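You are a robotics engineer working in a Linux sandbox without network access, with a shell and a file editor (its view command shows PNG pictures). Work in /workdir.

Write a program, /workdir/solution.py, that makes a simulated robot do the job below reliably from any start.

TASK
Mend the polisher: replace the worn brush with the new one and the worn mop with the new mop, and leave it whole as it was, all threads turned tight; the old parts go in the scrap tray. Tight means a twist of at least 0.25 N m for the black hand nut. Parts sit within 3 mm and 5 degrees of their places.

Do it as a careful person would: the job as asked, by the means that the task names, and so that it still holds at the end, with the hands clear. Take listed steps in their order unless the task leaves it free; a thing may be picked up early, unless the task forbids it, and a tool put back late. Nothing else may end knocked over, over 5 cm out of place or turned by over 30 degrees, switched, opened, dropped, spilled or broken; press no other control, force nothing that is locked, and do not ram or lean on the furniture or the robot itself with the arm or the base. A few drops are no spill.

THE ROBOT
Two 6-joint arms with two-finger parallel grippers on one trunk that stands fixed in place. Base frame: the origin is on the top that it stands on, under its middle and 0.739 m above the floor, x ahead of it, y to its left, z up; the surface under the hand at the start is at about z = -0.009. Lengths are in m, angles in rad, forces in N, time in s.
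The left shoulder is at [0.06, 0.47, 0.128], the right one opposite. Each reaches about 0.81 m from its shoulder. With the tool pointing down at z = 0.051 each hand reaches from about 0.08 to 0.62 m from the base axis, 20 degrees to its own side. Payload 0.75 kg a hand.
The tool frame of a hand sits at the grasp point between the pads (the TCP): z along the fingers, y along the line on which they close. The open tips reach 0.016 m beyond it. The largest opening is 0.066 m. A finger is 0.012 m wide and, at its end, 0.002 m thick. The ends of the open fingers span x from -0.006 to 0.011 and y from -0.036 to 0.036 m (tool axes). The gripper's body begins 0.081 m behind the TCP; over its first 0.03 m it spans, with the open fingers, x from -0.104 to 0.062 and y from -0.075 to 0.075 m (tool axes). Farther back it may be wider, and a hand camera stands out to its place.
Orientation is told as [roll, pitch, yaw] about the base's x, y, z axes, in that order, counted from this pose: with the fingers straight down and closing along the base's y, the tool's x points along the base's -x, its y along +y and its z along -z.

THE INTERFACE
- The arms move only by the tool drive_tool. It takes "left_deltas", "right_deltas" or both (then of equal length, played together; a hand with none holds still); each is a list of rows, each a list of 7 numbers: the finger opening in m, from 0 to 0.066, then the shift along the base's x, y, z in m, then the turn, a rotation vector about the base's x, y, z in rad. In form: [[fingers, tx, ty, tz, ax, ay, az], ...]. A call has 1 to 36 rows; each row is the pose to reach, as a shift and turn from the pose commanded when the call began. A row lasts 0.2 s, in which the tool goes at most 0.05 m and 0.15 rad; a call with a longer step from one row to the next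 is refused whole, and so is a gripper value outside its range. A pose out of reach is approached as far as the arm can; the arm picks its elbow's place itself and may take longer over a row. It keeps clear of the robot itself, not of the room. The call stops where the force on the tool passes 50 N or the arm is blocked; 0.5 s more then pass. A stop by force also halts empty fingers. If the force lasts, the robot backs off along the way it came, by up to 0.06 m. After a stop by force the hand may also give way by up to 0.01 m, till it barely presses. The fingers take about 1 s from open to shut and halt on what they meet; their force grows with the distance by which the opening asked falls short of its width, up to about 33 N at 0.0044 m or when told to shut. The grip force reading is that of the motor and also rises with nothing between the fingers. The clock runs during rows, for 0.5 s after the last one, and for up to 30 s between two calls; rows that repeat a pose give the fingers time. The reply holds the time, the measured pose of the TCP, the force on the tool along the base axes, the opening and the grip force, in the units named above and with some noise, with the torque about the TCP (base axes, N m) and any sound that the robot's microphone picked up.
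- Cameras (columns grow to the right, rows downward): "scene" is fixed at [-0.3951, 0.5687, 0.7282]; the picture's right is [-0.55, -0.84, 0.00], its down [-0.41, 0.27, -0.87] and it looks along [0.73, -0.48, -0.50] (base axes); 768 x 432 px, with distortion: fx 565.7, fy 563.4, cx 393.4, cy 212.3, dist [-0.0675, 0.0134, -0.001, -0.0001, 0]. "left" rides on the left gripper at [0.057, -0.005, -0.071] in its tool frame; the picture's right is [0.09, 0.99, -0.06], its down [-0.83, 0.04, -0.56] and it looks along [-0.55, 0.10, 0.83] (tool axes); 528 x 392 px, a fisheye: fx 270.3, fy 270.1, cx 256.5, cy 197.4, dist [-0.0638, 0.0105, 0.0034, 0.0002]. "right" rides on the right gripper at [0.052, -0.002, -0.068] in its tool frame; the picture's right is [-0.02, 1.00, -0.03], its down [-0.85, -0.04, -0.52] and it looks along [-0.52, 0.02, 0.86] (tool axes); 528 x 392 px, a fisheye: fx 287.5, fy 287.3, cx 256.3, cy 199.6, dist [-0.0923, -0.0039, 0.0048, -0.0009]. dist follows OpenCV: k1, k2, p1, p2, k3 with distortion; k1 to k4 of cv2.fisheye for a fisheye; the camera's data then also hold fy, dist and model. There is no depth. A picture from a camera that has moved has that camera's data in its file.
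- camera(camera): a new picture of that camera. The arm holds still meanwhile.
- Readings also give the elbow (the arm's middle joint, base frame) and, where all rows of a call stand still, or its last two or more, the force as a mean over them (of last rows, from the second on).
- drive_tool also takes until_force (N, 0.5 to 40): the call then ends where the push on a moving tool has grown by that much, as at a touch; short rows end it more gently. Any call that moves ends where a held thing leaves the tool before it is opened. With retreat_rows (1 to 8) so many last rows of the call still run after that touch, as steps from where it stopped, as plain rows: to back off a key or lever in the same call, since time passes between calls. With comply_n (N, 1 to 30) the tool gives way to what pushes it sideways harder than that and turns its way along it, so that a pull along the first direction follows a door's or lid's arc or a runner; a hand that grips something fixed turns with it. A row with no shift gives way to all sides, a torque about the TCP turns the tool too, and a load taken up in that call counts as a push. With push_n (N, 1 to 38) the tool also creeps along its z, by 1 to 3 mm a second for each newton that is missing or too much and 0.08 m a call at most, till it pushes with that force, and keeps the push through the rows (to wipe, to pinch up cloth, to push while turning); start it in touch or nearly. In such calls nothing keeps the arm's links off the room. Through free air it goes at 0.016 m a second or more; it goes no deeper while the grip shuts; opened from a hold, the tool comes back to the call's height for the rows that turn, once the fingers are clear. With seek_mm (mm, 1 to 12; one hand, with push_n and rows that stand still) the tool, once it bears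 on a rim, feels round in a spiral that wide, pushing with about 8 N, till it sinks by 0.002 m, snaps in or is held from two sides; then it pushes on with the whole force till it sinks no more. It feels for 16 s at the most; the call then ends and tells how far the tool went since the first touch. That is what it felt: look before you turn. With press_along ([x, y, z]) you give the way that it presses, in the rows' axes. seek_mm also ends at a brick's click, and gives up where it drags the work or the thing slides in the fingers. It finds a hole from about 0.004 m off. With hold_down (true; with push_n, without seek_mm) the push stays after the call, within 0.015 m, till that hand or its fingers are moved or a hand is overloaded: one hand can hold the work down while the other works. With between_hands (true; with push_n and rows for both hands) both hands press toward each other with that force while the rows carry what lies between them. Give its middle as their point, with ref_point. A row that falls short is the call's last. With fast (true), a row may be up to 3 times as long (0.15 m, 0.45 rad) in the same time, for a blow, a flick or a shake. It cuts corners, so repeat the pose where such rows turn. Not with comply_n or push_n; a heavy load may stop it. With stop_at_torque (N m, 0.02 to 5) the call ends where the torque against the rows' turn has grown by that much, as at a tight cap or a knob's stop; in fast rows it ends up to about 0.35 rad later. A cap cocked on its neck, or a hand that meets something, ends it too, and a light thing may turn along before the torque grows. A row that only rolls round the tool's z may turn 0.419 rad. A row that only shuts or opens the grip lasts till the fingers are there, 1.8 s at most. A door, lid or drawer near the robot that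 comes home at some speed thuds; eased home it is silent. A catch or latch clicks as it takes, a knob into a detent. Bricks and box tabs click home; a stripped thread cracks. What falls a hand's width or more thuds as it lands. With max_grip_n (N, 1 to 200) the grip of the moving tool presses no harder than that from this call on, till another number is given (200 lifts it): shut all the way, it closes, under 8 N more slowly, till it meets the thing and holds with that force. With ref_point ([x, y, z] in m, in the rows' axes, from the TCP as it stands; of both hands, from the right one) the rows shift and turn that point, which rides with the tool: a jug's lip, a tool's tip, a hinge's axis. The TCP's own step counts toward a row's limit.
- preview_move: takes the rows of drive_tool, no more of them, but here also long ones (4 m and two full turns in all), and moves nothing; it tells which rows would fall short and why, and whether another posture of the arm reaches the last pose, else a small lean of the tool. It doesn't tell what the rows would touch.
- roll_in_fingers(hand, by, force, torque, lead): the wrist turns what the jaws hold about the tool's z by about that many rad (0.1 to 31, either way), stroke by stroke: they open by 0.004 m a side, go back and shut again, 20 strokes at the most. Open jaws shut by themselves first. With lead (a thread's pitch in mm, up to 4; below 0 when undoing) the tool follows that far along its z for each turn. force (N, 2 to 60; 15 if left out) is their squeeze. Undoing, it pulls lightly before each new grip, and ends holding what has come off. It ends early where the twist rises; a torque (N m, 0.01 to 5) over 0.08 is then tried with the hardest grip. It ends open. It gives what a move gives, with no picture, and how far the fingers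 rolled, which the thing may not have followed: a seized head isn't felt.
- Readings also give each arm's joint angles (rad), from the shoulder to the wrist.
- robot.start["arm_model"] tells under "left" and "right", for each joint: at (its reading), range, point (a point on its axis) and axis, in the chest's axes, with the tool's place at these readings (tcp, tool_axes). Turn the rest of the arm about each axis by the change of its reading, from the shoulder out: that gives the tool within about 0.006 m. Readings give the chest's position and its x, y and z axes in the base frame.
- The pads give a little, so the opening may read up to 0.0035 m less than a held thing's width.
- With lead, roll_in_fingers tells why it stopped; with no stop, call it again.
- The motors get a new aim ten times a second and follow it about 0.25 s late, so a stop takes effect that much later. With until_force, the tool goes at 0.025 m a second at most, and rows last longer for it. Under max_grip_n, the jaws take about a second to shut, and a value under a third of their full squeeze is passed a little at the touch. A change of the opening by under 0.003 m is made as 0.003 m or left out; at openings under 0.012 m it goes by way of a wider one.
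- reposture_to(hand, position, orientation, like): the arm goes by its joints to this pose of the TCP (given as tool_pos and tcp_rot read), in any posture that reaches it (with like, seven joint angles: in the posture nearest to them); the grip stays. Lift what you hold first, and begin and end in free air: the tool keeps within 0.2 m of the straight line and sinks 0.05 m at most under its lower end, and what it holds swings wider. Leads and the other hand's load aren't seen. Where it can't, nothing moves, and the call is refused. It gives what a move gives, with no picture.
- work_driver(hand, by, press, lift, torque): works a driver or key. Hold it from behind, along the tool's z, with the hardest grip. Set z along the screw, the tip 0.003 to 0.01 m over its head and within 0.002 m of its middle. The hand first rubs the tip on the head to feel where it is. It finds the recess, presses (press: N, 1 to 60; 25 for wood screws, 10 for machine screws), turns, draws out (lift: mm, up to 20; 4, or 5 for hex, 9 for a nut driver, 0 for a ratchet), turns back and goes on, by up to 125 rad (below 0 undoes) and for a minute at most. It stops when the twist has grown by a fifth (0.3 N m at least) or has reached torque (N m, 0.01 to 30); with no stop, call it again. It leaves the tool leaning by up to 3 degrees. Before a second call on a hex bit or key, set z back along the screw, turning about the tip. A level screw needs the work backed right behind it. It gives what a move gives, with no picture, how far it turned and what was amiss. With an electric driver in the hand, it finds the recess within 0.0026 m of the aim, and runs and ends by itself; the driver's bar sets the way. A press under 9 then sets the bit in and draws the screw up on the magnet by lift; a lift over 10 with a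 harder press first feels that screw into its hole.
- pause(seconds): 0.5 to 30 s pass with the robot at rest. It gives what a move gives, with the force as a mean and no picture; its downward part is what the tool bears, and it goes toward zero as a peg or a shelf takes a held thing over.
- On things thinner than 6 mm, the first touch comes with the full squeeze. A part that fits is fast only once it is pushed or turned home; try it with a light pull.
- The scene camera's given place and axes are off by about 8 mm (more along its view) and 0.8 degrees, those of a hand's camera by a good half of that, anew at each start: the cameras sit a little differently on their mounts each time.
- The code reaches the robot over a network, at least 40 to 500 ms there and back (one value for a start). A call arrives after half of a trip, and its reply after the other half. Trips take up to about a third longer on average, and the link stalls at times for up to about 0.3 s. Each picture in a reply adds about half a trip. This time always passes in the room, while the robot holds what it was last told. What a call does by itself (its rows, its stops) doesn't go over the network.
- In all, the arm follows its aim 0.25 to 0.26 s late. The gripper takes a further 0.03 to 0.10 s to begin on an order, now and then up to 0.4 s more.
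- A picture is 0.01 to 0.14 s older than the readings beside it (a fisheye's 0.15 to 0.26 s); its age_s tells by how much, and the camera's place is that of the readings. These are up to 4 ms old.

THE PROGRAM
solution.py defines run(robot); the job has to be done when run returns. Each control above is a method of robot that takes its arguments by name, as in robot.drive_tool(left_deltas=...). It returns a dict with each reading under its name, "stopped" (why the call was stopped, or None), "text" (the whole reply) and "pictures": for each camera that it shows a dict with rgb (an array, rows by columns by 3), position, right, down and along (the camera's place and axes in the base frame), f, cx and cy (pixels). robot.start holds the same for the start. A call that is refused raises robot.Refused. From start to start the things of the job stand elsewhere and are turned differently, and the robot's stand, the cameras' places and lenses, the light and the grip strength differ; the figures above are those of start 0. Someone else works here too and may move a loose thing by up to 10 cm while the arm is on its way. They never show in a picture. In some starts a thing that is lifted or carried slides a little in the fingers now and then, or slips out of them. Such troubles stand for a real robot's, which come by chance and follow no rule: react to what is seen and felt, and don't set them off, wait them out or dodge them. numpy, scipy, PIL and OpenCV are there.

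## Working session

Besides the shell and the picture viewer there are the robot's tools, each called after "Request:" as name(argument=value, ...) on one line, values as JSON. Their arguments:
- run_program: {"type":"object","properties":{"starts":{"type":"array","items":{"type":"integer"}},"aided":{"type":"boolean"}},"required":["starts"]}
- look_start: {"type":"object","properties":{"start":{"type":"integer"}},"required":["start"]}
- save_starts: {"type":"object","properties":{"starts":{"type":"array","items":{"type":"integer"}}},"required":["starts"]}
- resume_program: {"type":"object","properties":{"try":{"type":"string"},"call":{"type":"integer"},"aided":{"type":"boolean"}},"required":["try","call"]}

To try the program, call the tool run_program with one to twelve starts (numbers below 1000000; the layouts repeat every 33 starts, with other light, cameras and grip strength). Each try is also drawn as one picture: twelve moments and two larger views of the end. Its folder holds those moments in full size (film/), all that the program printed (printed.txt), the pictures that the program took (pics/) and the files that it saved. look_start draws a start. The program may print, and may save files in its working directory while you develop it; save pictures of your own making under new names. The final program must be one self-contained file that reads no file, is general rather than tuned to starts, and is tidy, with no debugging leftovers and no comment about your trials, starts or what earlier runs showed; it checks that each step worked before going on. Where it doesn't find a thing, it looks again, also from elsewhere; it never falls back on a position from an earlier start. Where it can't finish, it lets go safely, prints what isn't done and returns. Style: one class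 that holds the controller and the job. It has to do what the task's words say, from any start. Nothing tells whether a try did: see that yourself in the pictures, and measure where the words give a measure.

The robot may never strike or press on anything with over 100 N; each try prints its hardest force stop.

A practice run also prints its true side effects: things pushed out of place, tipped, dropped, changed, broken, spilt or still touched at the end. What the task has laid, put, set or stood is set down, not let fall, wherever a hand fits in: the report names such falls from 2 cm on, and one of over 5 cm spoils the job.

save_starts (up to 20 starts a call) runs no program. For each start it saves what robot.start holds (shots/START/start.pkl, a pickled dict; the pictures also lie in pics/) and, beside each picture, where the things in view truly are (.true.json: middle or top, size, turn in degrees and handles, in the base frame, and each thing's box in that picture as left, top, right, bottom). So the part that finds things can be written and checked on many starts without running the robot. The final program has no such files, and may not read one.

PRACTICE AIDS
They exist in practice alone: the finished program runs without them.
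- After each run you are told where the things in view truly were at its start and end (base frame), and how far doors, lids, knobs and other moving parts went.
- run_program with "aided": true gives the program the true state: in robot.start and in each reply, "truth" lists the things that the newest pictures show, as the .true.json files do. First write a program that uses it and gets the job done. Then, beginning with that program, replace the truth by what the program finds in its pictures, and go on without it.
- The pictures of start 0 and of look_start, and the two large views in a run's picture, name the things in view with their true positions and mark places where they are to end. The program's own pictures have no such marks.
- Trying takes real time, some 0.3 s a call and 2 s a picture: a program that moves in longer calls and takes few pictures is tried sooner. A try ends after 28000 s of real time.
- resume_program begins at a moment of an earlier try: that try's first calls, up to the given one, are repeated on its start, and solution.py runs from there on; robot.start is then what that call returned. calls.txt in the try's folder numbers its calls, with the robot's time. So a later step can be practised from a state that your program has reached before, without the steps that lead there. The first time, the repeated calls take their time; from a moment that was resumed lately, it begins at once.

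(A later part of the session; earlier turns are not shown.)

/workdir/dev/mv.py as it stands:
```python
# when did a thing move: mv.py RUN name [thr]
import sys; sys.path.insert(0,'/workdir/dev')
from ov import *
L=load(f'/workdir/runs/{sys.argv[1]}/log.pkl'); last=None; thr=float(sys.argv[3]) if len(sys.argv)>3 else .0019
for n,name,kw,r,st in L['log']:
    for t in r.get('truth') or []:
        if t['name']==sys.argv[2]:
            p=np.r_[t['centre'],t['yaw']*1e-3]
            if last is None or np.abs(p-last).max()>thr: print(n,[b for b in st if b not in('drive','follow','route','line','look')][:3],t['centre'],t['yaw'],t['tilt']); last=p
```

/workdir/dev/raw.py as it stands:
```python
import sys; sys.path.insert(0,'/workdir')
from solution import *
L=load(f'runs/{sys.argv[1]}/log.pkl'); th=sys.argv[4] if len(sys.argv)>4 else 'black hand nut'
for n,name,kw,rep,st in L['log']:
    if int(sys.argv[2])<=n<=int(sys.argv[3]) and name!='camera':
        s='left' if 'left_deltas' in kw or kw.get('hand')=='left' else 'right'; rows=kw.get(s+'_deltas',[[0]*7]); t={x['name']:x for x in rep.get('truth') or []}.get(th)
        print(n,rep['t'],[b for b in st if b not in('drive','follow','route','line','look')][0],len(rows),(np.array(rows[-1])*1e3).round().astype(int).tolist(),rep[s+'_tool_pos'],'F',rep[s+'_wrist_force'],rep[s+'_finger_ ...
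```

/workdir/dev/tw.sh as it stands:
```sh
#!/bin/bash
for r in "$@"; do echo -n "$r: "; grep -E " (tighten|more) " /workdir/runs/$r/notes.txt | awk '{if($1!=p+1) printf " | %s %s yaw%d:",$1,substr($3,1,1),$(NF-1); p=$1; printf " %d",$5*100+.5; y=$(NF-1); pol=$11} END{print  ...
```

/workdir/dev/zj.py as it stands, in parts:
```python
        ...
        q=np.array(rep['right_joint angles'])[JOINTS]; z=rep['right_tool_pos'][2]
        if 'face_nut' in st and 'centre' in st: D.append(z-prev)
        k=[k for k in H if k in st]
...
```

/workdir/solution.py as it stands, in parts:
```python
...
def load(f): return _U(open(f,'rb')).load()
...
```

Request:
run_program(starts=[116,128,122,99,114,129,100,131], aided=true)

```text
start 116: the program ran to its end; ended at 1227 s after 917 calls; force stops 0; side effects: none; picture: runs/033_start116/film.png
truly, at the start (base frame, m): black disc brush middle [0.339, 0.018, 0.107], turned -66.0 degrees; new brush middle [0.288, 0.148, 0.024], turned 78.0 degrees; new mop middle [0.201, 0.33, 0.022], turned -18.0 degrees; steel flange middle [0.339, 0.018, 0.196], turned -66.0 degrees; black hand nut middle [0.339, 0.018, 0.212], turned -66.0 degrees; worn brush middle [0.339, 0.018, 0.142], turned -66.0 degrees; worn mop middle [0.339, 0.018, 0.175], turned -66.0 degrees; scrap top [0.351, -0.31, 0.01], turned 95.0 degrees; scrap tray middle [0.351, -0.31, 0.02], turned 95.0 degrees; shoe polisher middle [0.339, 0.018, 0.112], turned -66.0 degrees; polisher leaflet middle [0.552, 0.314, 0.13], turned -85.0 degrees; polisher work board middle [0.324, -0.002, 0.002], turned -85.0 degrees
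truly, at the end (base frame, m): black disc brush middle [0.338, 0.017, 0.107], turned -65.0 degrees; new brush middle [0.337, 0.017, 0.142], turned 26.0 degrees; new mop middle [0.337, 0.017, 0.174], turned -79.0 degrees; steel flange middle [0.338, 0.017, 0.196], turned -140.0 degrees; black hand nut middle [0.337, 0.017, 0.212], turned 10.0 degrees; worn brush middle [0.304, -0.316, 0.028], turned -65.0 degrees; worn mop middle [0.402, -0.309, 0.026], turned -99.0 degrees; scrap top [0.35, -0.31, 0.01], turned 95.0 degrees; scrap tray middle [0.35, -0.31, 0.02], turned 95.0 degrees; polisher leaflet middle [0.552, 0.314, 0.13], turned -85.0 degrees; shoe polisher middle [0.337, 0.017, 0.112], turned -65.0 degrees
The polisher is mended.

start 128: the program ran to its end; ended at 1312 s after 976 calls; force stops 0; side effects: none; picture: runs/033_start128/film.png
truly, at the start (base frame, m): black disc brush middle [0.348, 0.009, 0.092], turned -88.0 degrees; new brush middle [0.262, 0.152, 0.016], turned 143.0 degrees; new mop middle [0.235, 0.305, 0.014], turned 9.0 degrees; steel flange middle [0.348, 0.009, 0.173], turned -88.0 degrees; black hand nut middle [0.348, 0.009, 0.188], turned 3.0 degrees; worn brush middle [0.348, 0.009, 0.124], turned -88.0 degrees; worn mop middle [0.348, 0.009, 0.153], turned -88.0 degrees; scrap top [0.342, -0.273, 0.004], turned 95.0 degrees; shoe polisher middle [0.348, 0.009, 0.096], turned -88.0 degrees; scrap tray middle [0.342, -0.273, 0.014], turned 95.0 degrees; polisher work board middle [0.338, 0.009, -0.004], turned -88.0 degrees
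truly, at the end (base frame, m): black disc brush middle [0.347, 0.004, 0.092], turned -157.0 degrees; new brush middle [0.347, 0.004, 0.124], turned -4.0 degrees; new mop middle [0.347, 0.004, 0.153], turned -157.0 degrees; steel flange middle [0.347, 0.004, 0.173], turned 140.0 degrees; black hand nut middle [0.347, 0.004, 0.187], turned -71.0 degrees; worn brush middle [0.309, -0.274, 0.02], turned -97.0 degrees; worn mop middle [0.407, -0.269, 0.018], turned -104.0 degrees; scrap top [0.344, -0.272, 0.004], turned 95.0 degrees; scrap tray middle [0.344, -0.272, 0.014], turned 95.0 degrees; polisher leaflet middle [0.582, 0.334, 0.124], turned -89.0 degrees
Trouble: the flange slipped out of the fingers.
The polisher is mended.

start 122: the program ran to its end; ended at 1370 s after 1011 calls; force stops 0; side effects: none; picture: runs/033_start122/film.png
truly, at the start (base frame, m): black disc brush middle [0.345, 0.011, 0.095], turned -94.0 degrees; new brush middle [0.251, 0.239, 0.016], turned -43.0 degrees; new mop middle [0.383, 0.46, 0.006], turned -118.0 degrees; steel flange middle [0.345, 0.011, 0.178], turned -94.0 degrees; black hand nut middle [0.345, 0.011, 0.193], turned -94.0 degrees; worn brush middle [0.345, 0.011, 0.128], turned -94.0 degrees; worn mop middle [0.345, 0.011, 0.158], turned -94.0 degrees; scrap top [0.376, -0.261, 0.004], turned 101.0 degrees; shoe polisher middle [0.345, 0.011, 0.099], turned -94.0 degrees; scrap tray middle [0.376, -0.261, 0.014], turned 101.0 degrees; polisher work board middle [0.35, 0.018, -0.005], turned -86.0 degrees; polisher leaflet middle [0.593, 0.355, 0.124], turned -88.0 degrees
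truly, at the end (base frame, m): black disc brush middle [0.344, 0.01, 0.095], turned -95.0 degrees; new brush middle [0.344, 0.01, 0.127], turned -97.0 degrees; new mop middle [0.344, 0.01, 0.158], turned 140.0 degrees; steel flange middle [0.344, 0.01, 0.178], turned -99.0 degrees; black hand nut middle [0.344, 0.01, 0.193], turned -19.0 degrees; worn brush middle [0.327, -0.271, 0.02], turned -120.0 degrees; worn mop middle [0.427, -0.245, 0.018], turned -127.0 degrees; scrap top [0.378, -0.261, 0.004], turned 101.0 degrees; scrap tray middle [0.378, -0.261, 0.014], turned 101.0 degrees; polisher leaflet middle [0.593, 0.355, 0.124], turned -88.0 degrees; shoe polisher middle [0.344, 0.01, 0.099], turned -95.0 degrees
The polisher is mended.

start 99: the program ran to its end; ended at 1328 s after 914 calls; force stops 0; side effects: none; picture: runs/033_start99/film.png
truly, at the start (base frame, m): black disc brush middle [0.338, 0.01, 0.101], turned -84.0 degrees; new brush middle [0.255, 0.159, 0.018], turned 169.0 degrees; new mop middle [0.221, 0.411, 0.01], turned -98.0 degrees; steel flange middle [0.338, 0.01, 0.19], turned -84.0 degrees; black hand nut middle [0.338, 0.01, 0.206], turned 2.0 degrees; worn brush middle [0.338, 0.01, 0.136], turned -84.0 degrees; worn mop middle [0.338, 0.01, 0.169], turned -84.0 degrees; scrap top [0.364, -0.294, 0.004], turned 99.0 degrees; shoe polisher middle [0.338, 0.01, 0.106], turned -84.0 degrees; scrap tray middle [0.364, -0.294, 0.015], turned 99.0 degrees; polisher work board middle [0.333, 0.002, -0.004], turned -84.0 degrees; polisher leaflet middle [0.559, 0.319, 0.124], turned -86.0 degrees
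truly, at the end (base frame, m): black disc brush middle [0.337, 0.009, 0.101], turned -84.0 degrees; new brush middle [0.337, 0.009, 0.136], turned 112.0 degrees; new mop middle [0.337, 0.009, 0.168], turned 180.0 degrees; steel flange middle [0.337, 0.01, 0.19], turned -91.0 degrees; black hand nut middle [0.337, 0.009, 0.206], turned -24.0 degrees; worn brush middle [0.318, -0.296, 0.022], turned -115.0 degrees; worn mop middle [0.418, -0.277, 0.02], turned -117.0 degrees; scrap top [0.363, -0.277, 0.004], turned 99.0 degrees; scrap tray middle [0.363, -0.277, 0.015], turned 99.0 degrees; polisher leaflet middle [0.559, 0.319, 0.124], turned -86.0 degrees; shoe polisher middle [0.337, 0.009, 0.106], turned -84.0 degrees
Trouble: the fingers didn't get the new brush.
The polisher is mended.

start 114: the program ran to its end; ended at 1202 s after 938 calls; force stops 0; side effects: none; picture: runs/033_start114/film.png
truly, at the start (base frame, m): black disc brush middle [0.335, 0.007, 0.104], turned -97.0 degrees; new brush middle [0.196, 0.148, 0.025], turned -17.0 degrees; new mop middle [0.144, 0.274, 0.022], turned 86.0 degrees; steel flange middle [0.335, 0.007, 0.187], turned -97.0 degrees; black hand nut middle [0.335, 0.007, 0.203], turned 4.0 degrees; worn brush middle [0.335, 0.007, 0.136], turned -97.0 degrees; worn mop middle [0.335, 0.007, 0.167], turned -97.0 degrees; scrap top [0.353, -0.309, 0.012], turned 97.0 degrees; scrap tray middle [0.353, -0.309, 0.022], turned 97.0 degrees; shoe polisher middle [0.335, 0.007, 0.108], turned -97.0 degrees; polisher leaflet middle [0.545, 0.312, 0.133], turned -82.0 degrees; polisher work board middle [0.318, -0.014, 0.004], turned -83.0 degrees
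truly, at the end (base frame, m): black disc brush middle [0.334, 0.007, 0.104], turned -98.0 degrees; new brush middle [0.335, 0.007, 0.136], turned -34.0 degrees; new mop middle [0.335, 0.007, 0.167], turned 66.0 degrees; steel flange middle [0.334, 0.006, 0.187], turned -98.0 degrees; black hand nut middle [0.334, 0.007, 0.202], turned -65.0 degrees; worn brush middle [0.302, -0.312, 0.029], turned -111.0 degrees; worn mop middle [0.407, -0.304, 0.027], turned -133.0 degrees; scrap top [0.353, -0.309, 0.012], turned 97.0 degrees; scrap tray middle [0.353, -0.309, 0.022], turned 97.0 degrees; polisher leaflet middle [0.545, 0.312, 0.133], turned -82.0 degrees
The polisher is mended.

start 129: the program ran to its end; ended at 1351 s after 747 calls; force stops 0; side effects: none; picture: runs/033_start129/film.png
truly, at the start (base frame, m): black disc brush middle [0.332, -0.008, 0.094], turned -89.0 degrees; new brush middle [0.291, 0.187, 0.017], turned -123.0 degrees; new mop middle [0.242, 0.44, 0.007], turned 11.0 degrees; steel flange middle [0.332, -0.008, 0.176], turned -89.0 degrees; black hand nut middle [0.332, -0.008, 0.191], turned -80.0 degrees; worn brush middle [0.332, -0.008, 0.126], turned -89.0 degrees; worn mop middle [0.332, -0.008, 0.156], turned -89.0 degrees; scrap top [0.333, -0.302, 0.006], turned 97.0 degrees; shoe polisher middle [0.332, -0.008, 0.098], turned -89.0 degrees; scrap tray middle [0.333, -0.302, 0.017], turned 97.0 degrees; polisher work board middle [0.322, -0.008, -0.003], turned -89.0 degrees; polisher leaflet middle [0.569, 0.299, 0.125], turned -89.0 degrees
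truly, at the end (base frame, m): black disc brush middle [0.331, -0.009, 0.094], turned -88.0 degrees; new brush middle [0.331, -0.009, 0.126], turned -172.0 degrees; new mop middle [0.33, -0.009, 0.155], turned -88.0 degrees; steel flange middle [0.33, -0.009, 0.175], turned -97.0 degrees; black hand nut middle [0.33, -0.009, 0.19], turned -82.0 degrees; worn brush middle [0.277, -0.31, 0.022], turned -90.0 degrees; worn mop middle [0.387, -0.294, 0.02], turned -120.0 degrees; scrap top [0.333, -0.303, 0.006], turned 97.0 degrees; scrap tray middle [0.333, -0.303, 0.017], turned 97.0 degrees; polisher leaflet middle [0.569, 0.299, 0.125], turned -89.0 degrees
The polisher is mended.

start 100: the program ran to its end; ended at 1019 s after 746 calls; force stops 0; side effects: none; picture: runs/033_start100/film.png
truly, at the start (base frame, m): black disc brush middle [0.375, -0.036, 0.099], turned -91.0 degrees; new brush middle [0.292, 0.317, 0.022], turned 133.0 degrees; new mop middle [0.218, 0.175, 0.015], turned 38.0 degrees; steel flange middle [0.375, -0.036, 0.181], turned -91.0 degrees; black hand nut middle [0.375, -0.036, 0.196], turned -91.0 degrees; worn brush middle [0.375, -0.036, 0.131], turned -91.0 degrees; worn mop middle [0.375, -0.036, 0.161], turned -91.0 degrees; scrap top [0.338, -0.331, 0.01], turned 86.0 degrees; shoe polisher middle [0.375, -0.036, 0.103], turned -91.0 degrees; polisher work board middle [0.355, -0.017, 0.002], turned -94.0 degrees; scrap tray middle [0.338, -0.331, 0.021], turned 86.0 degrees
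truly, at the end (base frame, m): black disc brush middle [0.375, -0.036, 0.099], turned -92.0 degrees; new brush middle [0.375, -0.036, 0.131], turned 61.0 degrees; new mop middle [0.375, -0.037, 0.161], turned -6.0 degrees; steel flange middle [0.375, -0.036, 0.181], turned -95.0 degrees; black hand nut middle [0.375, -0.036, 0.196], turned -139.0 degrees; worn brush middle [0.285, -0.324, 0.026], turned -86.0 degrees; worn mop middle [0.392, -0.34, 0.025], turned -125.0 degrees; scrap top [0.338, -0.331, 0.01], turned 86.0 degrees; scrap tray middle [0.338, -0.331, 0.021], turned 86.0 degrees; polisher leaflet middle [0.637, 0.282, 0.13], turned -96.0 degrees; shoe polisher middle [0.375, -0.036, 0.103], turned -91.0 degrees
The polisher is mended.

start 131: the program ran to its end; ended at 1599 s after 1021 calls; force stops 0; side effects: none; picture: runs/033_start131/film.png
truly, at the start (base frame, m): black disc brush middle [0.344, -0.013, 0.108], turned -91.0 degrees; new brush middle [0.363, 0.13, 0.026], turned 62.0 degrees; new mop middle [0.435, 0.402, 0.015], turned 133.0 degrees; steel flange middle [0.344, -0.013, 0.196], turned -91.0 degrees; black hand nut middle [0.344, -0.013, 0.214], turned -70.0 degrees; worn brush middle [0.344, -0.013, 0.142], turned -91.0 degrees; worn mop middle [0.344, -0.013, 0.175], turned -91.0 degrees; scrap top [0.293, -0.322, 0.013], turned 85.0 degrees; scrap tray middle [0.293, -0.322, 0.022], turned 85.0 degrees; polisher leaflet middle [0.607, 0.272, 0.133], turned -98.0 degrees
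truly, at the end (base frame, m): black disc brush middle [0.345, -0.014, 0.108], turned -92.0 degrees; new brush middle [0.345, -0.013, 0.142], turned 5.0 degrees; new mop middle [0.344, -0.013, 0.174], turned 42.0 degrees; steel flange middle [0.344, -0.014, 0.196], turned -98.0 degrees; black hand nut middle [0.345, -0.013, 0.211], turned -22.0 degrees; worn brush middle [0.237, -0.317, 0.03], turned -45.0 degrees; worn mop middle [0.345, -0.327, 0.028], turned -126.0 degrees; scrap top [0.293, -0.322, 0.013], turned 85.0 degrees; scrap tray middle [0.293, -0.322, 0.022], turned 85.0 degrees; polisher leaflet middle [0.607, 0.272, 0.133], turned -98.0 degrees; shoe polisher middle [0.345, -0.013, 0.113], turned -92.0 degrees
The polisher is mended.
```

```bash
cd /workdir && cp -r src src_033 && bash dev/tw.sh 033_start116 033_start128 033_start122 033_start99 033_start114 033_start129 033_start100 033_start131 2>&1 | cut -c1-260; for s in 116 128 122 99 114 129 100 131; do echo == $s; grep -E ' pull |TROUBLE' runs/033_start$s/notes.txt | cut -c1-110; done
```

```text
033_start116:  | 862 t yaw28: 15 20 24 30 31 32 32 38 33 29 32 39 34 36 | 888 t yaw16: 16 28 40 45 48 50 52 57 -> yaw 10.0 pol -65.0
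033_start128:  | 923 t yaw-59: 25 31 37 38 42 44 48 45 50 47 56 58 | 951 t yaw-70: 22 36 54 59 -> yaw -71.0 pol -90.0
033_start122:  | 964 t yaw-8: 13 34 36 39 38 39 41 43 40 45 50 52 57 | 986 t yaw-18: 16 36 49 56 -> yaw -19.0 pol -95.0
033_start99:  | 851 t yaw-10: 14 21 18 23 15 28 32 33 34 40 32 32 37 37 | 879 t yaw-21: 23 33 37 32 33 28 29 25 20 19 34 42 46 48 -> yaw -24.0 pol -84.0
033_start114:  | 856 t yaw-50: 21 22 26 27 25 31 29 30 35 30 31 38 41 36 | 882 t yaw-58: 14 30 30 24 25 25 17 14 19 32 27 39 37 43 | 908 t yaw-60: 20 38 47 48 42 48 49 51 63 -> yaw -65.0 pol -97.0
033_start129:  | 696 t yaw-63: 21 26 26 25 31 32 34 33 35 32 39 44 44 47 | 718 t yaw-77: 24 40 49 49 51 51 53 61 -> yaw -82.0 pol -88.0
033_start100:  | 689 t yaw-124: 15 26 27 27 24 29 33 33 35 41 44 41 44 52 | 711 t yaw-136: 13 29 49 50 45 45 38 42 36 36 25 20 31 37 -> yaw -139.0 pol -91.0
033_start131:  | 971 t yaw-7: 12 29 34 33 37 32 36 38 42 47 42 45 46 52 | 995 t yaw-20: 15 30 45 53 54 -> yaw -22.0 pol -92.0
== 116
176 249.2 pull -0.00536163513578658 ([0.339, 0.017, 0.219], [0.21, 0.229], -169.0, 0) ([0.339, 0.017, 0.175], 
198 276.2 pull 0.006289204302067919 ([0.339, 0.017, 0.22], [0.21, 0.23], -94.0, 0) ([0.339, 0.017, 0.175], [0.
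212 293.7 pull 0.05876525666914656 ([0.339, 0.017, 0.22], [0.21, 0.23], -55.0, 0) ([0.339, 0.017, 0.175], [0.1
224 307.5 pull -0.016443946320943148 ([0.339, 0.017, 0.22], [0.21, 0.23], -16.0, 0) ([0.339, 0.017, 0.175], [0
236 322.5 pull -0.009862349049899466 ([0.339, 0.017, 0.22], [0.211, 0.23], 24.0, 0) ([0.339, 0.017, 0.175], [0
254 342.8 pull -0.1522391967222203 ([0.339, 0.017, 0.22], [0.211, 0.23], 65.0, 0) ([0.339, 0.017, 0.175], [0.1
273 364.4 pull 5.945745869530783 ([0.338, 0.016, 0.227], [0.216, 0.238], 108.0, 3) ([0.339, 0.017, 0.175], [0.
== 128
181 256.6 pull -0.03456631795656362 ([0.35, 0.005, 0.194], [0.186, 0.203], -114.0, 0) ([0.35, 0.005, 0.153], [
193 271.8 pull -0.126311341829638 ([0.35, 0.005, 0.195], [0.186, 0.204], -56.0, 0) ([0.349, 0.005, 0.153], [0.
204 286.0 pull 0.014402279865377565 ([0.35, 0.005, 0.195], [0.186, 0.204], 8.0, 0) ([0.349, 0.005, 0.153], [0.
215 300.6 pull -0.14861711479216555 ([0.35, 0.005, 0.195], [0.186, 0.204], 67.0, 0) ([0.35, 0.005, 0.153], [0.
229 318.3 pull -0.08636077162252342 ([0.35, 0.005, 0.195], [0.186, 0.204], 123.0, 0) ([0.35, 0.005, 0.153], [0
245 338.9 pull 0.30580936791724245 ([0.35, 0.004, 0.196], [0.187, 0.205], -175.0, 0) ([0.349, 0.005, 0.154], [
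257 354.0 pull 4.975408604707105 ([0.35, 0.004, 0.203], [0.192, 0.213], -116.0, 5) ([0.35, 0.005, 0.153], [0.1
296 401.7 TROUBLE the flange slipped out of the fingers
== 122
146 210.9 pull 0.055582223717098866 ([0.344, 0.011, 0.199], [0.19, 0.209], 0.0, 0) ([0.344, 0.011, 0.158], [0.
158 225.5 pull -0.11298042537913333 ([0.344, 0.011, 0.2], [0.191, 0.209], 62.0, 0) ([0.344, 0.011, 0.158], [0.
170 240.1 pull 0.09783106411587195 ([0.344, 0.011, 0.2], [0.191, 0.209], 126.0, 0) ([0.344, 0.011, 0.158], [0.
181 253.6 pull 0.09494942324980715 ([0.344, 0.011, 0.2], [0.191, 0.209], -167.0, 0) ([0.344, 0.011, 0.158], [0
193 269.1 pull 0.10798106998213819 ([0.344, 0.011, 0.2], [0.191, 0.21], -101.0, 0) ([0.344, 0.011, 0.158], [0.
208 286.8 pull -0.006865592016847 ([0.344, 0.011, 0.201], [0.192, 0.21], -37.0, 0) ([0.344, 0.011, 0.158], [0.
219 301.6 pull -0.06657518455335798 ([0.344, 0.011, 0.201], [0.192, 0.21], 25.0, 0) ([0.344, 0.011, 0.158], [0
231 317.1 pull -0.023177118247869055 ([0.344, 0.011, 0.201], [0.192, 0.21], 89.0, 0) ([0.344, 0.011, 0.158], [
245 333.7 pull 0.08184372718370025 ([0.344, 0.011, 0.201], [0.192, 0.211], 157.0, 0) ([0.344, 0.011, 0.158], [
257 347.8 pull -0.014734190334070307 ([0.344, 0.011, 0.202], [0.193, 0.211], -138.0, 0) ([0.344, 0.011, 0.158]
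268 361.1 pull -0.23470799396277386 ([0.344, 0.01, 0.202], [0.193, 0.211], -73.0, 0) ([0.344, 0.011, 0.158], [
278 374.3 pull -0.093158378445507 ([0.344, 0.01, 0.202], [0.193, 0.211], -10.0, 0) ([0.344, 0.01, 0.158], [0.1
292 391.3 pull 0.03126518541912704 ([0.344, 0.01, 0.203], [0.193, 0.212], 53.0, 0) ([0.344, 0.01, 0.158], [0.1
302 404.1 pull 0.01604045389563824 ([0.344, 0.01, 0.203], [0.194, 0.212], 118.0, 0) ([0.344, 0.01, 0.158], [0.
315 419.8 pull 0.1806603330072598 ([0.344, 0.01, 0.203], [0.194, 0.212], -176.0, 0) ([0.344, 0.01, 0.158], [0.
328 436.3 pull -0.008040795468677864 ([0.344, 0.01, 0.203], [0.194, 0.212], -112.0, 0) ([0.344, 0.01, 0.158], 
341 452.5 pull -0.13297316396301828 ([0.344, 0.01, 0.204], [0.194, 0.213], -49.0, 0) ([0.344, 0.01, 0.158], [0
353 467.5 pull 12.433495695610336 ([0.343, 0.01, 0.218], [0.205, 0.23], 18.0, 9) ([0.344, 0.01, 0.158], [0.144
== 99
170 252.2 pull -0.1791594669245944 ([0.337, 0.01, 0.212], [0.203, 0.222], 50.0, 0) ([0.337, 0.009, 0.169], [0.
182 269.2 pull 0.13239349206428663 ([0.337, 0.01, 0.213], [0.203, 0.222], 104.0, 0) ([0.337, 0.009, 0.169], [0
192 282.9 pull 0.08118689858857553 ([0.337, 0.01, 0.213], [0.203, 0.223], 158.0, 0) ([0.337, 0.009, 0.169], [0
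204 298.7 pull -0.11517979826233815 ([0.337, 0.009, 0.213], [0.203, 0.223], -150.0, 0) ([0.337, 0.009, 0.169],
217 316.3 pull -0.12657444206540247 ([0.337, 0.009, 0.213], [0.204, 0.223], -95.0, 0) ([0.337, 0.009, 0.169], 
227 330.8 pull 0.3412836118399376 ([0.337, 0.009, 0.214], [0.204, 0.223], -43.0, 0) ([0.337, 0.009, 0.169], [0
237 344.6 pull 6.3547322461045 ([0.336, 0.008, 0.222], [0.209, 0.234], 14.0, 7) ([0.337, 0.009, 0.169], [0.153
401 574.7 TROUBLE the fingers didn't get the new brush
== 114
155 213.3 pull 0.0813179833766553 ([0.335, 0.007, 0.209], [0.199, 0.218], 92.0, 0) ([0.335, 0.007, 0.167], [0.
167 228.1 pull 0.021240515942627658 ([0.335, 0.007, 0.209], [0.2, 0.218], 162.0, 0) ([0.335, 0.007, 0.167], [0
181 244.8 pull 0.044823231276996944 ([0.335, 0.007, 0.209], [0.2, 0.218], -126.0, 0) ([0.335, 0.007, 0.167], [
193 258.8 pull 0.15485374454174416 ([0.335, 0.007, 0.21], [0.2, 0.219], -53.0, 0) ([0.335, 0.007, 0.167], [0.1
205 273.2 pull 0.052687423496317054 ([0.335, 0.007, 0.21], [0.201, 0.219], 19.0, 0) ([0.335, 0.007, 0.167], [0
217 287.5 pull 0.2061500244229797 ([0.335, 0.007, 0.21], [0.201, 0.219], 91.0, 0) ([0.335, 0.007, 0.167], [0.1
230 303.2 pull 0.028101045837641836 ([0.335, 0.007, 0.21], [0.201, 0.22], 163.0, 0) ([0.335, 0.007, 0.167], [0
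247 322.8 pull 0.23938659576902555 ([0.335, 0.007, 0.211], [0.202, 0.22], -124.0, 0) ([0.335, 0.007, 0.167], [
259 337.1 pull 12.785139247568244 ([0.332, 0.005, 0.224], [0.213, 0.236], -53.0, 5) ([0.335, 0.007, 0.167], [0
== 129
107 208.3 pull 0.06527726922478383 ([0.332, -0.009, 0.196], [0.187, 0.205], -19.0, 0) ([0.332, -0.009, 0.156],
120 231.9 pull 0.12830357777107726 ([0.332, -0.009, 0.196], [0.187, 0.205], 124.0, 0) ([0.332, -0.009, 0.156],
131 253.4 pull 0.07546361405974533 ([0.332, -0.009, 0.197], [0.188, 0.206], -92.0, 0) ([0.332, -0.009, 0.156],
149 285.8 pull 0.04846837055511033 ([0.332, -0.009, 0.197], [0.189, 0.206], 50.0, 0) ([0.332, -0.009, 0.156], 
160 306.2 pull 0.24917345211256103 ([0.332, -0.009, 0.198], [0.189, 0.207], -162.0, 0) ([0.332, -0.009, 0.156]
172 327.9 pull 2.6867003322571525 ([0.331, -0.009, 0.202], [0.191, 0.213], -21.0, 5) ([0.332, -0.009, 0.156], 
185 352.0 pull 8.643277808471517 ([0.33, -0.009, 0.207], [0.198, 0.216], -15.0, 1) ([0.331, -0.009, 0.156], [0
== 100
156 225.4 pull 0.0009291695395319266 ([0.375, -0.036, 0.202], [0.193, 0.211], 62.0, 0) ([0.375, -0.036, 0.162]
167 240.4 pull 0.20941340457078517 ([0.375, -0.036, 0.203], [0.194, 0.211], -169.0, 0) ([0.375, -0.036, 0.162]
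179 256.5 pull 8.661909052322835 ([0.374, -0.039, 0.212], [0.202, 0.222], -25.0, 2) ([0.375, -0.036, 0.162], [
== 131
150 235.9 pull 0.07231868683205134 ([0.344, -0.013, 0.218], [0.209, 0.228], 133.0, 0) ([0.344, -0.013, 0.175],
165 258.3 pull 0.2401140852593131 ([0.344, -0.013, 0.219], [0.209, 0.228], -155.0, 0) ([0.344, -0.013, 0.175],
186 290.5 pull 0.1710898604498079 ([0.344, -0.013, 0.219], [0.209, 0.228], -83.0, 0) ([0.344, -0.013, 0.175], 
199 310.9 pull -0.15823425292060822 ([0.344, -0.013, 0.219], [0.21, 0.229], -11.0, 0) ([0.344, -0.013, 0.175],
211 330.0 pull -0.13122055466616156 ([0.344, -0.013, 0.219], [0.21, 0.229], 60.0, 0) ([0.344, -0.013, 0.175], 
223 347.7 pull 0.019302613674582192 ([0.344, -0.013, 0.22], [0.21, 0.229], 132.0, 0) ([0.344, -0.013, 0.175], 
243 376.8 pull 0.03300609021367196 ([0.344, -0.013, 0.22], [0.21, 0.23], -156.0, 0) ([0.344, -0.013, 0.175], [
256 397.2 pull 0.03134280632971498 ([0.344, -0.013, 0.22], [0.211, 0.23], -83.0, 0) ([0.344, -0.013, 0.175], [
276 425.6 pull -0.013442537901864338 ([0.345, -0.013, 0.221], [0.211, 0.23], -12.0, 0) ([0.345, -0.013, 0.175]
288 443.1 pull -0.12258176941762344 ([0.345, -0.013, 0.221], [0.211, 0.231], 60.0, 0) ([0.345, -0.013, 0.175],
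302 464.8 pull -0.15564036171344942 ([0.345, -0.013, 0.221], [0.212, 0.231], 132.0, 0) ([0.345, -0.013, 0.175]
314 482.5 pull -0.02944308246838334 ([0.345, -0.014, 0.222], [0.212, 0.231], -156.0, 0) ([0.345, -0.014, 0.175
325 499.3 pull 0.10991625464895627 ([0.345, -0.014, 0.222], [0.212, 0.231], -84.0, 0) ([0.345, -0.014, 0.175],
340 522.2 pull 0.21646252588061743 ([0.345, -0.014, 0.222], [0.213, 0.232], -13.0, 0) ([0.345, -0.014, 0.175],
355 546.3 pull 17.140137537033752 ([0.343, -0.016, 0.244], [0.23, 0.258], 64.0, 10) ([0.345, -0.014, 0.175], [
```

```bash
cd /workdir && sed -i 's/face_nut/grip_nut/' dev/zj.py && python3 dev/zj.py 033; python3 dev/mv.py 033_start128 'black disc brush' | cut -c1-220 | head -30
```

```text
0.08 033_start129 elbow 0.66 0.67 jit 1.4 height err [[-6, 1, 3], [-5, 1, 3]] moved 1
0.08 033_start100 elbow 0.65 0.66 jit 1.3 height err [[-4, -3, 2], [-4, -1, 3]] moved 0
0.15 033_start131 elbow 0.65 0.68 jit 1.6 height err [[-9, -1, 2], [-5, 0, 7]] moved 1
0.17 033_start114 elbow 0.66 0.69 jit 1.4 height err [[-3, -1, 3], [-6, 1, 6]] moved 1
0.18 033_start128 elbow 0.64 0.69 jit 1.6 height err [[-9, 0, 2], [-11, -1, 6]] moved 5
0.18 033_start122 elbow 0.65 0.67 jit 1.4 height err [[-3, 1, 4], [-10, -4, 0]] moved 1
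0.20 033_start99 elbow 0.64 0.65 jit 1.3 height err [[-3, 0, 5], [-10, -4, -1]] moved 1
0.27 033_start116 elbow 0.67 0.69 jit 1.2 height err [[-9, -3, 1], [-9, -3, -1]] moved 1
1 ['command_pose', 'survey', 'attempt'] [0.348, 0.009, 0.092] -88.0 0
93 ['roll', 'stroke', 'unscrew_nut'] [0.35, 0.005, 0.092] -85.0 0
411 ['shift', 'grasp', 'remove'] [0.35, 0.005, 0.092] -83.0 0
818 ['roll', 'stroke', 'run_nut_down'] [0.346, 0.004, 0.092] -87.0 0
840 ['roll', 'stroke', 'run_nut_down'] [0.347, 0.004, 0.092] -157.0 0
```

```bash
cd /workdir && awk '$1>=760 && $1<=930' runs/033_start128/notes.txt | grep -v ' stack ' | cut -c1-230 | head -30; python3 dev/raw.py 033_start128 826 842 'black disc brush' | cut -c1-230; cat dev/mv.py
```

```text
769 999.4 stroke 1.13 twist 0.10 q6 0.56 rise 7.3 pol -91.0 p [0.3534 0.0096 0.1972] F [ 7.2 10.3 16.6] T [-0.3  0.2  0.1] gap 0.0314 [0.35, 0.005, 0.195] [0.186, 0.204] 64.0 0
782 1016.5 stroke 1.13 twist 0.05 q6 0.56 rise 7.1 pol -91.0 p [0.3524 0.0089 0.1985] F [ 0.4 -0.5  4.8] T [-0.41  0.02  0.  ] gap 0.0323 [0.35, 0.005, 0.195] [0.186, 0.204] -4.0 0
795 1033.0 stroke 1.13 twist 0.04 q6 0.57 rise 6.9 pol -91.0 p [0.3514 0.0089 0.1955] F [ -6.6 -11.   -0.5] T [ 0.36 -0.09  0.07] gap 0.0318 [0.35, 0.005, 0.194] [0.186, 0.203] -70.0 0
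818 1066.3 stroke 5.80 twist 0.07 q6 2.90 rise 5.7 pol -89.0 p [0.3469 0.0059 0.1909] F [ -6.4 -11.   -6.3] T [ 0.   -0.24  0.04] gap 0.0296 [0.347, 0.004, 0.193] [0.184, 0.202] -35.0 0
840 1099.5 stroke 5.80 twist -0.03 q6 2.90 rise 4.7 pol -89.0 p [0.3477 0.0076 0.1877] F [-2.7 -5.7 -4.5] T [ 0.21 -0.46 -0.06] gap 0.0288 [0.347, 0.003, 0.192] [0.183, 0.201] -1.0 0
853 1120.6 stroke 5.80 twist 0.04 q6 2.90 rise 3.3 pol -89.0 p [0.346  0.0048 0.1975] F [5.7 8.3 1.4] T [-0.24  0.19  0.03] gap 0.0317 [0.347, 0.003, 0.191] [0.182, 0.2] 35.0 0
863 1143.2 stroke 2.70 twist 0.09 q6 1.34 rise 1.7 pol -89.0 p [0.3483 0.0055 0.1984] F [-2.  -6.1 -0.4] T [-0.16 -0.19  0.05] gap 0.0323 [0.347, 0.003, 0.19] [0.181, 0.199] -126.0 0
873 1164.5 stroke 2.70 twist 0.08 q6 1.34 rise 1.2 pol -89.0 p [0.3483 0.0049 0.202 ] F [6.1 8.8 9.3] T [-0.44 -0.04  0.02] gap 0.0334 [0.347, 0.004, 0.189] [0.181, 0.198] 83.0 0
882 1185.1 stroke 2.70 twist 0.05 q6 1.34 rise 0.7 pol -89.0 p [0.3485 0.0057 0.1952] F [-1.  -3.4  1.6] T [-0.02 -0.22  0.02] gap 0.0334 [0.347, 0.004, 0.189] [0.18, 0.198] -75.0 0
892 1206.4 stroke 2.70 twist 0.05 q6 1.34 rise -0.1 pol -89.0 p [0.3481 0.0056 0.1948] F [-2.8 -8.2 -0.7] T [ 0.16 -0.16  0.05] gap 0.0322 [0.347, 0.004, 0.188] [0.179, 0.197] 126.0 0
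902 1226.7 stroke 2.70 twist 0.08 q6 1.35 rise -0.8 pol -89.0 p [0.3498 0.0052 0.195 ] F [-10.5 -20.9  -8. ] T [ 0.01 -0.19  0.06] gap 0.0323 [0.347, 0.004, 0.188] [0.179, 0.196] -20.0 0
914 1246.3 STOP stopped in row 13 (right hand): the torque grew by the amount asked; the commanded pose is now the measured one ['drive', 'follow', 'follow', 'roll', 'stroke', 'run_nut_down']
914 1246.3 stroke 2.70 twist -0.26 q6 -0.44 rise -1.3 pol -89.0 p [0.3465 0.009  0.1933] F [ -6.4 -10.3  -0.9] T [ 0.28 -0.2  -0.25] gap 0.0318 [0.347, 0.003, 0.188] [0.179, 0.196] -59.0 0
923 1255.5 tighten twist 0.25 q6 -0.278 lag 0.023 pol -89.0 p [0.3473 0.0097 0.193 ] F [-11.9 -19.9  12.9] T [0.36 0.14 0.31] gap 0.0322 [0.347, 0.004, 0.187] [0.179, 0.196] -59.0 0
924 1256.5 tighten twist 0.31 q6 -0.269 lag 0.034 pol -89.0 p [0.3473 0.0096 0.1929] F [-3.9 -6.2 21. ] T [-0.44  0.07  0.27] gap 0.0322 [0.347, 0.004, 0.187] [0.179, 0.196] -60.0 0
925 1257.5 tighten twist 0.37 q6 -0.253 lag 0.039 pol -89.0 p [0.3474 0.0095 0.1928] F [-1.6 -2.3 21.5] T [-0.41  0.14  0.34] gap 0.0322 [0.347, 0.004, 0.187] [0.179, 0.196] -61.0 0
926 1258.5 tighten twist 0.38 q6 -0.239 lag 0.044 pol -90.0 p [0.3475 0.0095 0.1928] F [ 4.6  6.7 27.2] T [-0.4   0.11  0.35] gap 0.0322 [0.347, 0.004, 0.187] [0.179, 0.196] -61.0 0
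927 1259.5 tighten twist 0.42 q6 -0.220 lag 0.045 pol -90.0 p [0.3476 0.0096 0.1927] F [ 3.5  5.5 25.7] T [-0.46  0.06  0.37] gap 0.0322 [0.347, 0.004, 0.187] [0.179, 0.196] -62.0 0
928 1260.4 tighten twist 0.44 q6 -0.203 lag 0.048 pol -90.0 p [0.3476 0.0095 0.1926] F [ 3.4  4.8 25.2] T [-0.43  0.11  0.4 ] gap 0.0322 [0.347, 0.004, 0.187] [0.179, 0.196] -63.0 0
929 1261.4 tighten twist 0.48 q6 -0.179 lag 0.044 pol -90.0 p [0.3476 0.0096 0.1927] F [-4.4 -7.6 18.1] T [-0.41  0.13  0.45] gap 0.0322 [0.347, 0.004, 0.187] [0.179, 0.196] -65.0 0
930 1262.4 tighten twist 0.45 q6 -0.168 lag 0.053 pol -90.0 p [0.3477 0.0095 0.1927] F [ 0.  -0.1 21.7] T [-0.55 -0.12  0.37] gap 0.0322 [0.347, 0.004, 0.187] [0.179, 0.196] -65.0 0
826 1077.6 centre 2 [56, -1, 1, 0, 0, 0, 3] [0.3475, -0.0001, 0.2082] F [-8.7, -15.9, -7.3] 0.0557 0.0 ([0.346, 0.004, 0.092], 0) []
827 1079.4 raise_hand 5 [56, 3, 0, -2, 1, -3, -8] [0.3491, 0.0024, 0.1964] F [12.1, 19.3, 7.1] 0.0557 0.0 ([0.346, 0.004, 0.092], 0) []
828 1080.4 centre 2 [56, -1, -1, 0, -5, 3, 0] [0.3494, 0.0022, 0.1954] F [6.8, 11.1, 1.0] 0.0557 0.0 ([0.346, 0.004, 0.092], 0) []
829 1081.4 centre 2 [56, 0, -1, 0, -4, 2, 0] [0.3479, -0.0001, 0.1958] F [-3.3, -6.1, -6.7] 0.0557 0.0 ([0.346, 0.004, 0.092], 0) []
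830 1082.3 centre 2 [56, 1, 2, 0, 8, -5, 0] [0.3492, 0.0019, 0.1964] F [7.1, 11.9, 2.0] 0.0557 0.0 ([0.346, 0.004, 0.092], 0) []
831 1083.9 raise_hand 5 [56, 1, 0, 0, 2, -1, -1] [0.3495, 0.0019, 0.2036] F [-4.6, -9.0, -6.9] 0.0557 0.0 ([0.346, 0.004, 0.092], 0) []
832 1084.9 centre 2 [56, -1, -2, 0, -8, 5, 0] [0.3491, 0.0006, 0.2034] F [-1.2, -3.1, -2.1] 0.0557 0.1 ([0.346, 0.004, 0.092], 0) []
833 1085.9 centre 2 [56, -2, 0, 0, -3, 2, 2] [0.3491, 0.0006, 0.2034] F [3.5, 6.3, 0.6] 0.0557 0.1 ([0.346, 0.004, 0.092], 0) []
834 1086.9 centre 2 [56, -1, 0, 0, -3, 2, 1] [0.3479, -0.0007, 0.2044] F [-9.0, -15.1, -8.2] 0.0557 0.1 ([0.346, 0.004, 0.092], 0) []
835 1087.8 centre 2 [56, 1, 1, 0, 6, -4, 0] [0.3484, 0.0003, 0.2078] F [5.2, 8.4, 5.8] 0.0557 0.0 ([0.346, 0.004, 0.092], 0) []
836 1089.4 raise_hand 5 [56, 1, -2, -7, -20, 12, -3] [0.3498, 0.0004, 0.1901] F [10.2, 17.5, 5.4] 0.0557 0.1 ([0.346, 0.004, 0.092], 0) []
837 1090.4 centre 2 [56, -1, 2, 0, 5, -3, 4] [0.3498, 0.0013, 0.1895] F [5.0, 9.6, 1.6] 0.0557 0.1 ([0.346, 0.004, 0.092], 0) []
838 1091.4 centre 2 [56, -1, 0, 0, 0, 0, 2] [0.3489, 0.0019, 0.1897] F [4.3, 8.5, 0.8] 0.0557 0.0 ([0.346, 0.004, 0.092], 0) []
839 1094.0 set_fingers 1 [0, 0, 0, 0, 0, 0, 0] [0.3497, 0.0022, 0.19] F [-4.7, -7.9, -6.0] 0.0298 9.8 ([0.346, 0.004, 0.092], 0) []
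840 1099.5 roll 16 [0, 0, 0, 0, -56, -64, 481] [0.3495, 0.0022, 0.189] F [-2.7, -5.7, -4.5] 0.0288 9.5 ([0.347, 0.004, 0.092], 0) []
841 1100.3 bear 1 [0, 5, 2, -12, -10, 1, 0] [0.3495, 0.0024, 0.1889] F [-6.2, -10.2, -0.2] 0.0288 10.3 ([0.347, 0.004, 0.092], 0) []
842 1101.9 set_fingers 1 [56, 0, 0, 0, 0, 0, 0] [0.3498, 0.0027, 0.1877] F [7.9, 14.0, 6.4] 0.0558 0.0 ([0.347, 0.004, 0.092], 0) []
# when did a thing move: mv.py RUN name [thr]
import sys; sys.path.insert(0,'/workdir/dev')
from ov import *
L=load(f'/workdir/runs/{sys.argv[1]}/log.pkl'); last=None; thr=float(sys.argv[3]) if len(sys.argv)>3 else .0019
for n,name,kw,r,st in L['log']:
    for t in r.get('truth') or []:
        if t['name']==sys.argv[2]:
            p=np.r_[t['centre'],t['yaw']*1e-3]
            if last is None or np.abs(p-last).max()>thr: print(n,[b for b in st if b not in('drive','follow','route','line','look')][:3],t['centre'],t['yaw'],t['tilt']); last=p
```

```bash
cd /workdir && python3 - <<'E'
import glob,re,pickle,sys
sys.path.insert(0,'.')
import solution as S
for d in sorted(glob.glob('runs/02[6-9]_*')+glob.glob('runs/03*')):
    try: L=S.load(d+'/log.pkl')['log']
    except Exception as e: continue
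    ys=[];ps=[]
    for n,name,kw,rep,st in L:
        for t in rep.get('truth') or []:
            if t['name']=='black disc brush': ys.append(t['yaw'])
    if ys: print(d[5:],round((ys[-1]-ys[0]+180)%360-180),end=' | ')
E
```

```text
026_start15 0 | 026_start16 -1 | 026_start18 0 | 026_start19 0 | 026_start20 0 | 026_start27 0 | 026_start28 0 | 026_start31 0 | 027_start11 1 | 027_start16 0 | 027_start21 0 | 027_start23 -8 | 027_start24 -1 | 027_start25 0 | 027_start26 -2 | 027_start29 -4 | 027_start30 0 | 027_start32 -1 | 027_start5 -1 | 028_start30 0 | 029_start30 0 | 030_start30 0 | 031_start33 0 | 031_start34 -1 | 031_start35 -1 | 031_start36 -1 | 031_start40 0 | 031_start46 -2 | 031_start47 -1 | 031_start50 0 | 031_start56 -9 | 031_start59 0 | 031_start62 -21 | 031_start63 0 | 032_start48 0 | 032_start65 -1 | 032_start66 -1 | 032_start67 -1 | 032_start83 -1 | 032_start89 -4 | 032_start95 0 | 032_start96 -1 | 033_start100 -1 | 033_start114 -1 | 033_start116 1 | 033_start122 -1 | 033_start128 -69 | 033_start129 1 | 033_start131 -1 | 033_start99 0 | 
```

```bash
cd /workdir && cat dev/zj.py dev/q.py; python3 dev/q.py 033_start128 819 840 | cut -c1-200
```

```text
import sys,glob; sys.path.insert(0,'/workdir')
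from solution import *
out=[]
for run in sorted(sum((glob.glob(f'runs/{g}_*') for g in sys.argv[1:]),[])):
    L=load(run+'/log.pkl'); a=L['state']['right']; prev=None; D=[]; Q=[]; H={'unscrew_nut':[],'run_nut_down':[]}; LE=[]; V={v['n']:v for v in L['views']}; sp=None; P=[]
    for n,name,kw,rep,st in L['log']:
        if n in V: sp=V[n]['spindle']
        if 'right_tool_pos' not in rep: continue
        T={x['name']:x for x in rep.get('truth') or []}
        if 'black disc brush' in T: P.append(T['black disc brush']['centre'])
        q=np.array(rep['right_joint angles'])[JOINTS]; z=rep['right_tool_pos'][2]
        if 'grip_nut' in st and 'centre' in st: D.append(z-prev)
        k=[k for k in H if k in st]
        if 'stroke' in st and 'roll' in st and rep['right_finger_gap']<.04 and k and 'black hand nut' in T:
            p,R=forward(a,q+a.offsets); s=sp[6]; Q.append(q[2]); LE.append(np.arccos(-R[2,2]))
            dz=sp[2]-(T['black disc brush']['foot_top_z'][1]+.0905*s) if 'black disc brush' in T else 0
            H[k[0]].append(p[2]-(T['black hand nut']['foot_top_z'][1]+dz-.0065*s)-.0075)
        prev=z
    out.append((np.mean(LE),run[5:],np.min(Q),np.mean(Q),1e3*np.std(D),[np.percentile(np.array(h or [0])*1e3,[0,50,100]).round().astype(int).tolist() for h in H.values()],1e3*np.linalg.norm(np.subtract(P[-1],P[0]))))
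for o in sorted(out): print('%.2f %s elbow %.2f %.2f jit %.1f height err %s moved %.0f'%o)
import sys; sys.path.insert(0,'/workdir')
from solution import *
L=load(f'runs/{sys.argv[1]}/log.pkl')
for n,name,kw,rep,st in L['log']:
    if int(sys.argv[2])<=n<=int(sys.argv[3]) and name!='camera' and 'left_deltas' not in kw:
        T={x['name']:x for x in rep.get('truth') or []}; t=T.get('black hand nut'); p=T.get('shoe polisher')
        print(n,[b for b in st if b not in('drive','follow','route','line','look')][0][:6],len(kw.get('right_deltas',[])),rep['right_tool_pos'],np.array(rep['right_joint angles'])[JOINTS],rep['right_finger_gap'],t and (t['centre'],t['tilt']),p and (p['centre'][:2],p['yaw']))
819 bear 1 [0.3487, 0.0001, 0.192] [ 1.031  0.651  0.723 -0.028  1.625  2.896] 0.0296 ([0.347, 0.004, 0.193], 0) ([0.347, 0.004], -89.0)
820 set_fi 1 [0.3489, 0.0005, 0.1917] [ 1.031  0.649  0.728 -0.028  1.618  2.896] 0.0557 ([0.347, 0.004, 0.193], 0) ([0.347, 0.004], -89.0)
821 roll 9 [0.3504, 0.0009, 0.191] [ 1.028  0.663  0.703 -0.03   1.635  0.003] 0.0557 ([0.347, 0.004, 0.193], 0) ([0.347, 0.004], -89.0)
823 roll 9 [0.3506, 0.0008, 0.1865] [ 1.028  0.663  0.719 -0.03   1.623 -2.894] 0.0557 ([0.347, 0.004, 0.193], 0) ([0.347, 0.004], -89.0)
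824 raise_ 5 [0.351, 0.0002, 0.2069] [ 1.028  0.623  0.726 -0.033  1.606 -2.896] 0.0557 ([0.347, 0.004, 0.193], 0) ([0.347, 0.004], -89.0)
825 centre 2 [0.3492, -0.001, 0.2082] [ 1.03   0.627  0.714 -0.033  1.627 -2.894] 0.0557 ([0.347, 0.004, 0.193], 0) ([0.347, 0.004], -89.0)
826 centre 2 [0.3475, -0.0001, 0.2082] [ 1.033  0.627  0.712 -0.033  1.628 -2.89 ] 0.0557 ([0.347, 0.004, 0.193], 0) ([0.347, 0.004], -89.0)
827 raise_ 5 [0.3491, 0.0024, 0.1964] [ 1.033  0.649  0.71  -0.031  1.623 -2.89 ] 0.0557 ([0.347, 0.004, 0.193], 0) ([0.347, 0.004], -89.0)
828 centre 2 [0.3494, 0.0022, 0.1954] [ 1.033  0.649  0.714 -0.031  1.62  -2.89 ] 0.0557 ([0.347, 0.004, 0.193], 0) ([0.347, 0.004], -89.0)
829 centre 2 [0.3479, -0.0001, 0.1958] [ 1.033  0.649  0.71  -0.031  1.637 -2.89 ] 0.0557 ([0.347, 0.004, 0.193], 0) ([0.347, 0.004], -89.0)
830 centre 2 [0.3492, 0.0019, 0.1964] [ 1.033  0.649  0.71  -0.033  1.625 -2.89 ] 0.0557 ([0.347, 0.004, 0.193], 0) ([0.347, 0.004], -89.0)
831 raise_ 5 [0.3495, 0.0019, 0.2036] [ 1.033  0.642  0.702 -0.033  1.627 -2.89 ] 0.0557 ([0.347, 0.004, 0.193], 0) ([0.347, 0.004], -89.0)
832 centre 2 [0.3491, 0.0006, 0.2034] [ 1.033  0.642  0.702 -0.035  1.632 -2.89 ] 0.0557 ([0.347, 0.004, 0.193], 0) ([0.347, 0.004], -89.0)
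833 centre 2 [0.3491, 0.0006, 0.2034] [ 1.033  0.642  0.702 -0.035  1.632 -2.89 ] 0.0557 ([0.347, 0.004, 0.193], 0) ([0.347, 0.004], -89.0)
834 centre 2 [0.3479, -0.0007, 0.2044] [ 1.033  0.642  0.696 -0.033  1.646 -2.89 ] 0.0557 ([0.347, 0.004, 0.193], 0) ([0.347, 0.004], -89.0)
835 centre 2 [0.3484, 0.0003, 0.2078] [ 1.033  0.642  0.686 -0.033  1.646 -2.89 ] 0.0557 ([0.347, 0.004, 0.193], 0) ([0.347, 0.004], -89.0)
836 raise_ 5 [0.3498, 0.0004, 0.1901] [ 1.031  0.675  0.684 -0.033  1.655 -2.892] 0.0557 ([0.347, 0.004, 0.193], 0) ([0.347, 0.004], -89.0)
837 centre 2 [0.3498, 0.0013, 0.1895] [ 1.031  0.675  0.686 -0.033  1.651 -2.892] 0.0557 ([0.347, 0.004, 0.193], 0) ([0.347, 0.004], -89.0)
838 centre 2 [0.3489, 0.0019, 0.1897] [ 1.033  0.675  0.686 -0.033  1.651 -2.892] 0.0557 ([0.347, 0.004, 0.193], 0) ([0.347, 0.004], -89.0)
839 set_fi 1 [0.3497, 0.0022, 0.19] [ 1.031  0.674  0.686 -0.031  1.648 -2.894] 0.0298 ([0.347, 0.004, 0.193], 0) ([0.347, 0.004], -89.0)
840 roll 16 [0.3495, 0.0022, 0.189] [ 1.033  0.661  0.714 -0.037  1.623  2.899] 0.0288 ([0.347, 0.003, 0.192], 0) ([0.347, 0.003], -89.0)
```

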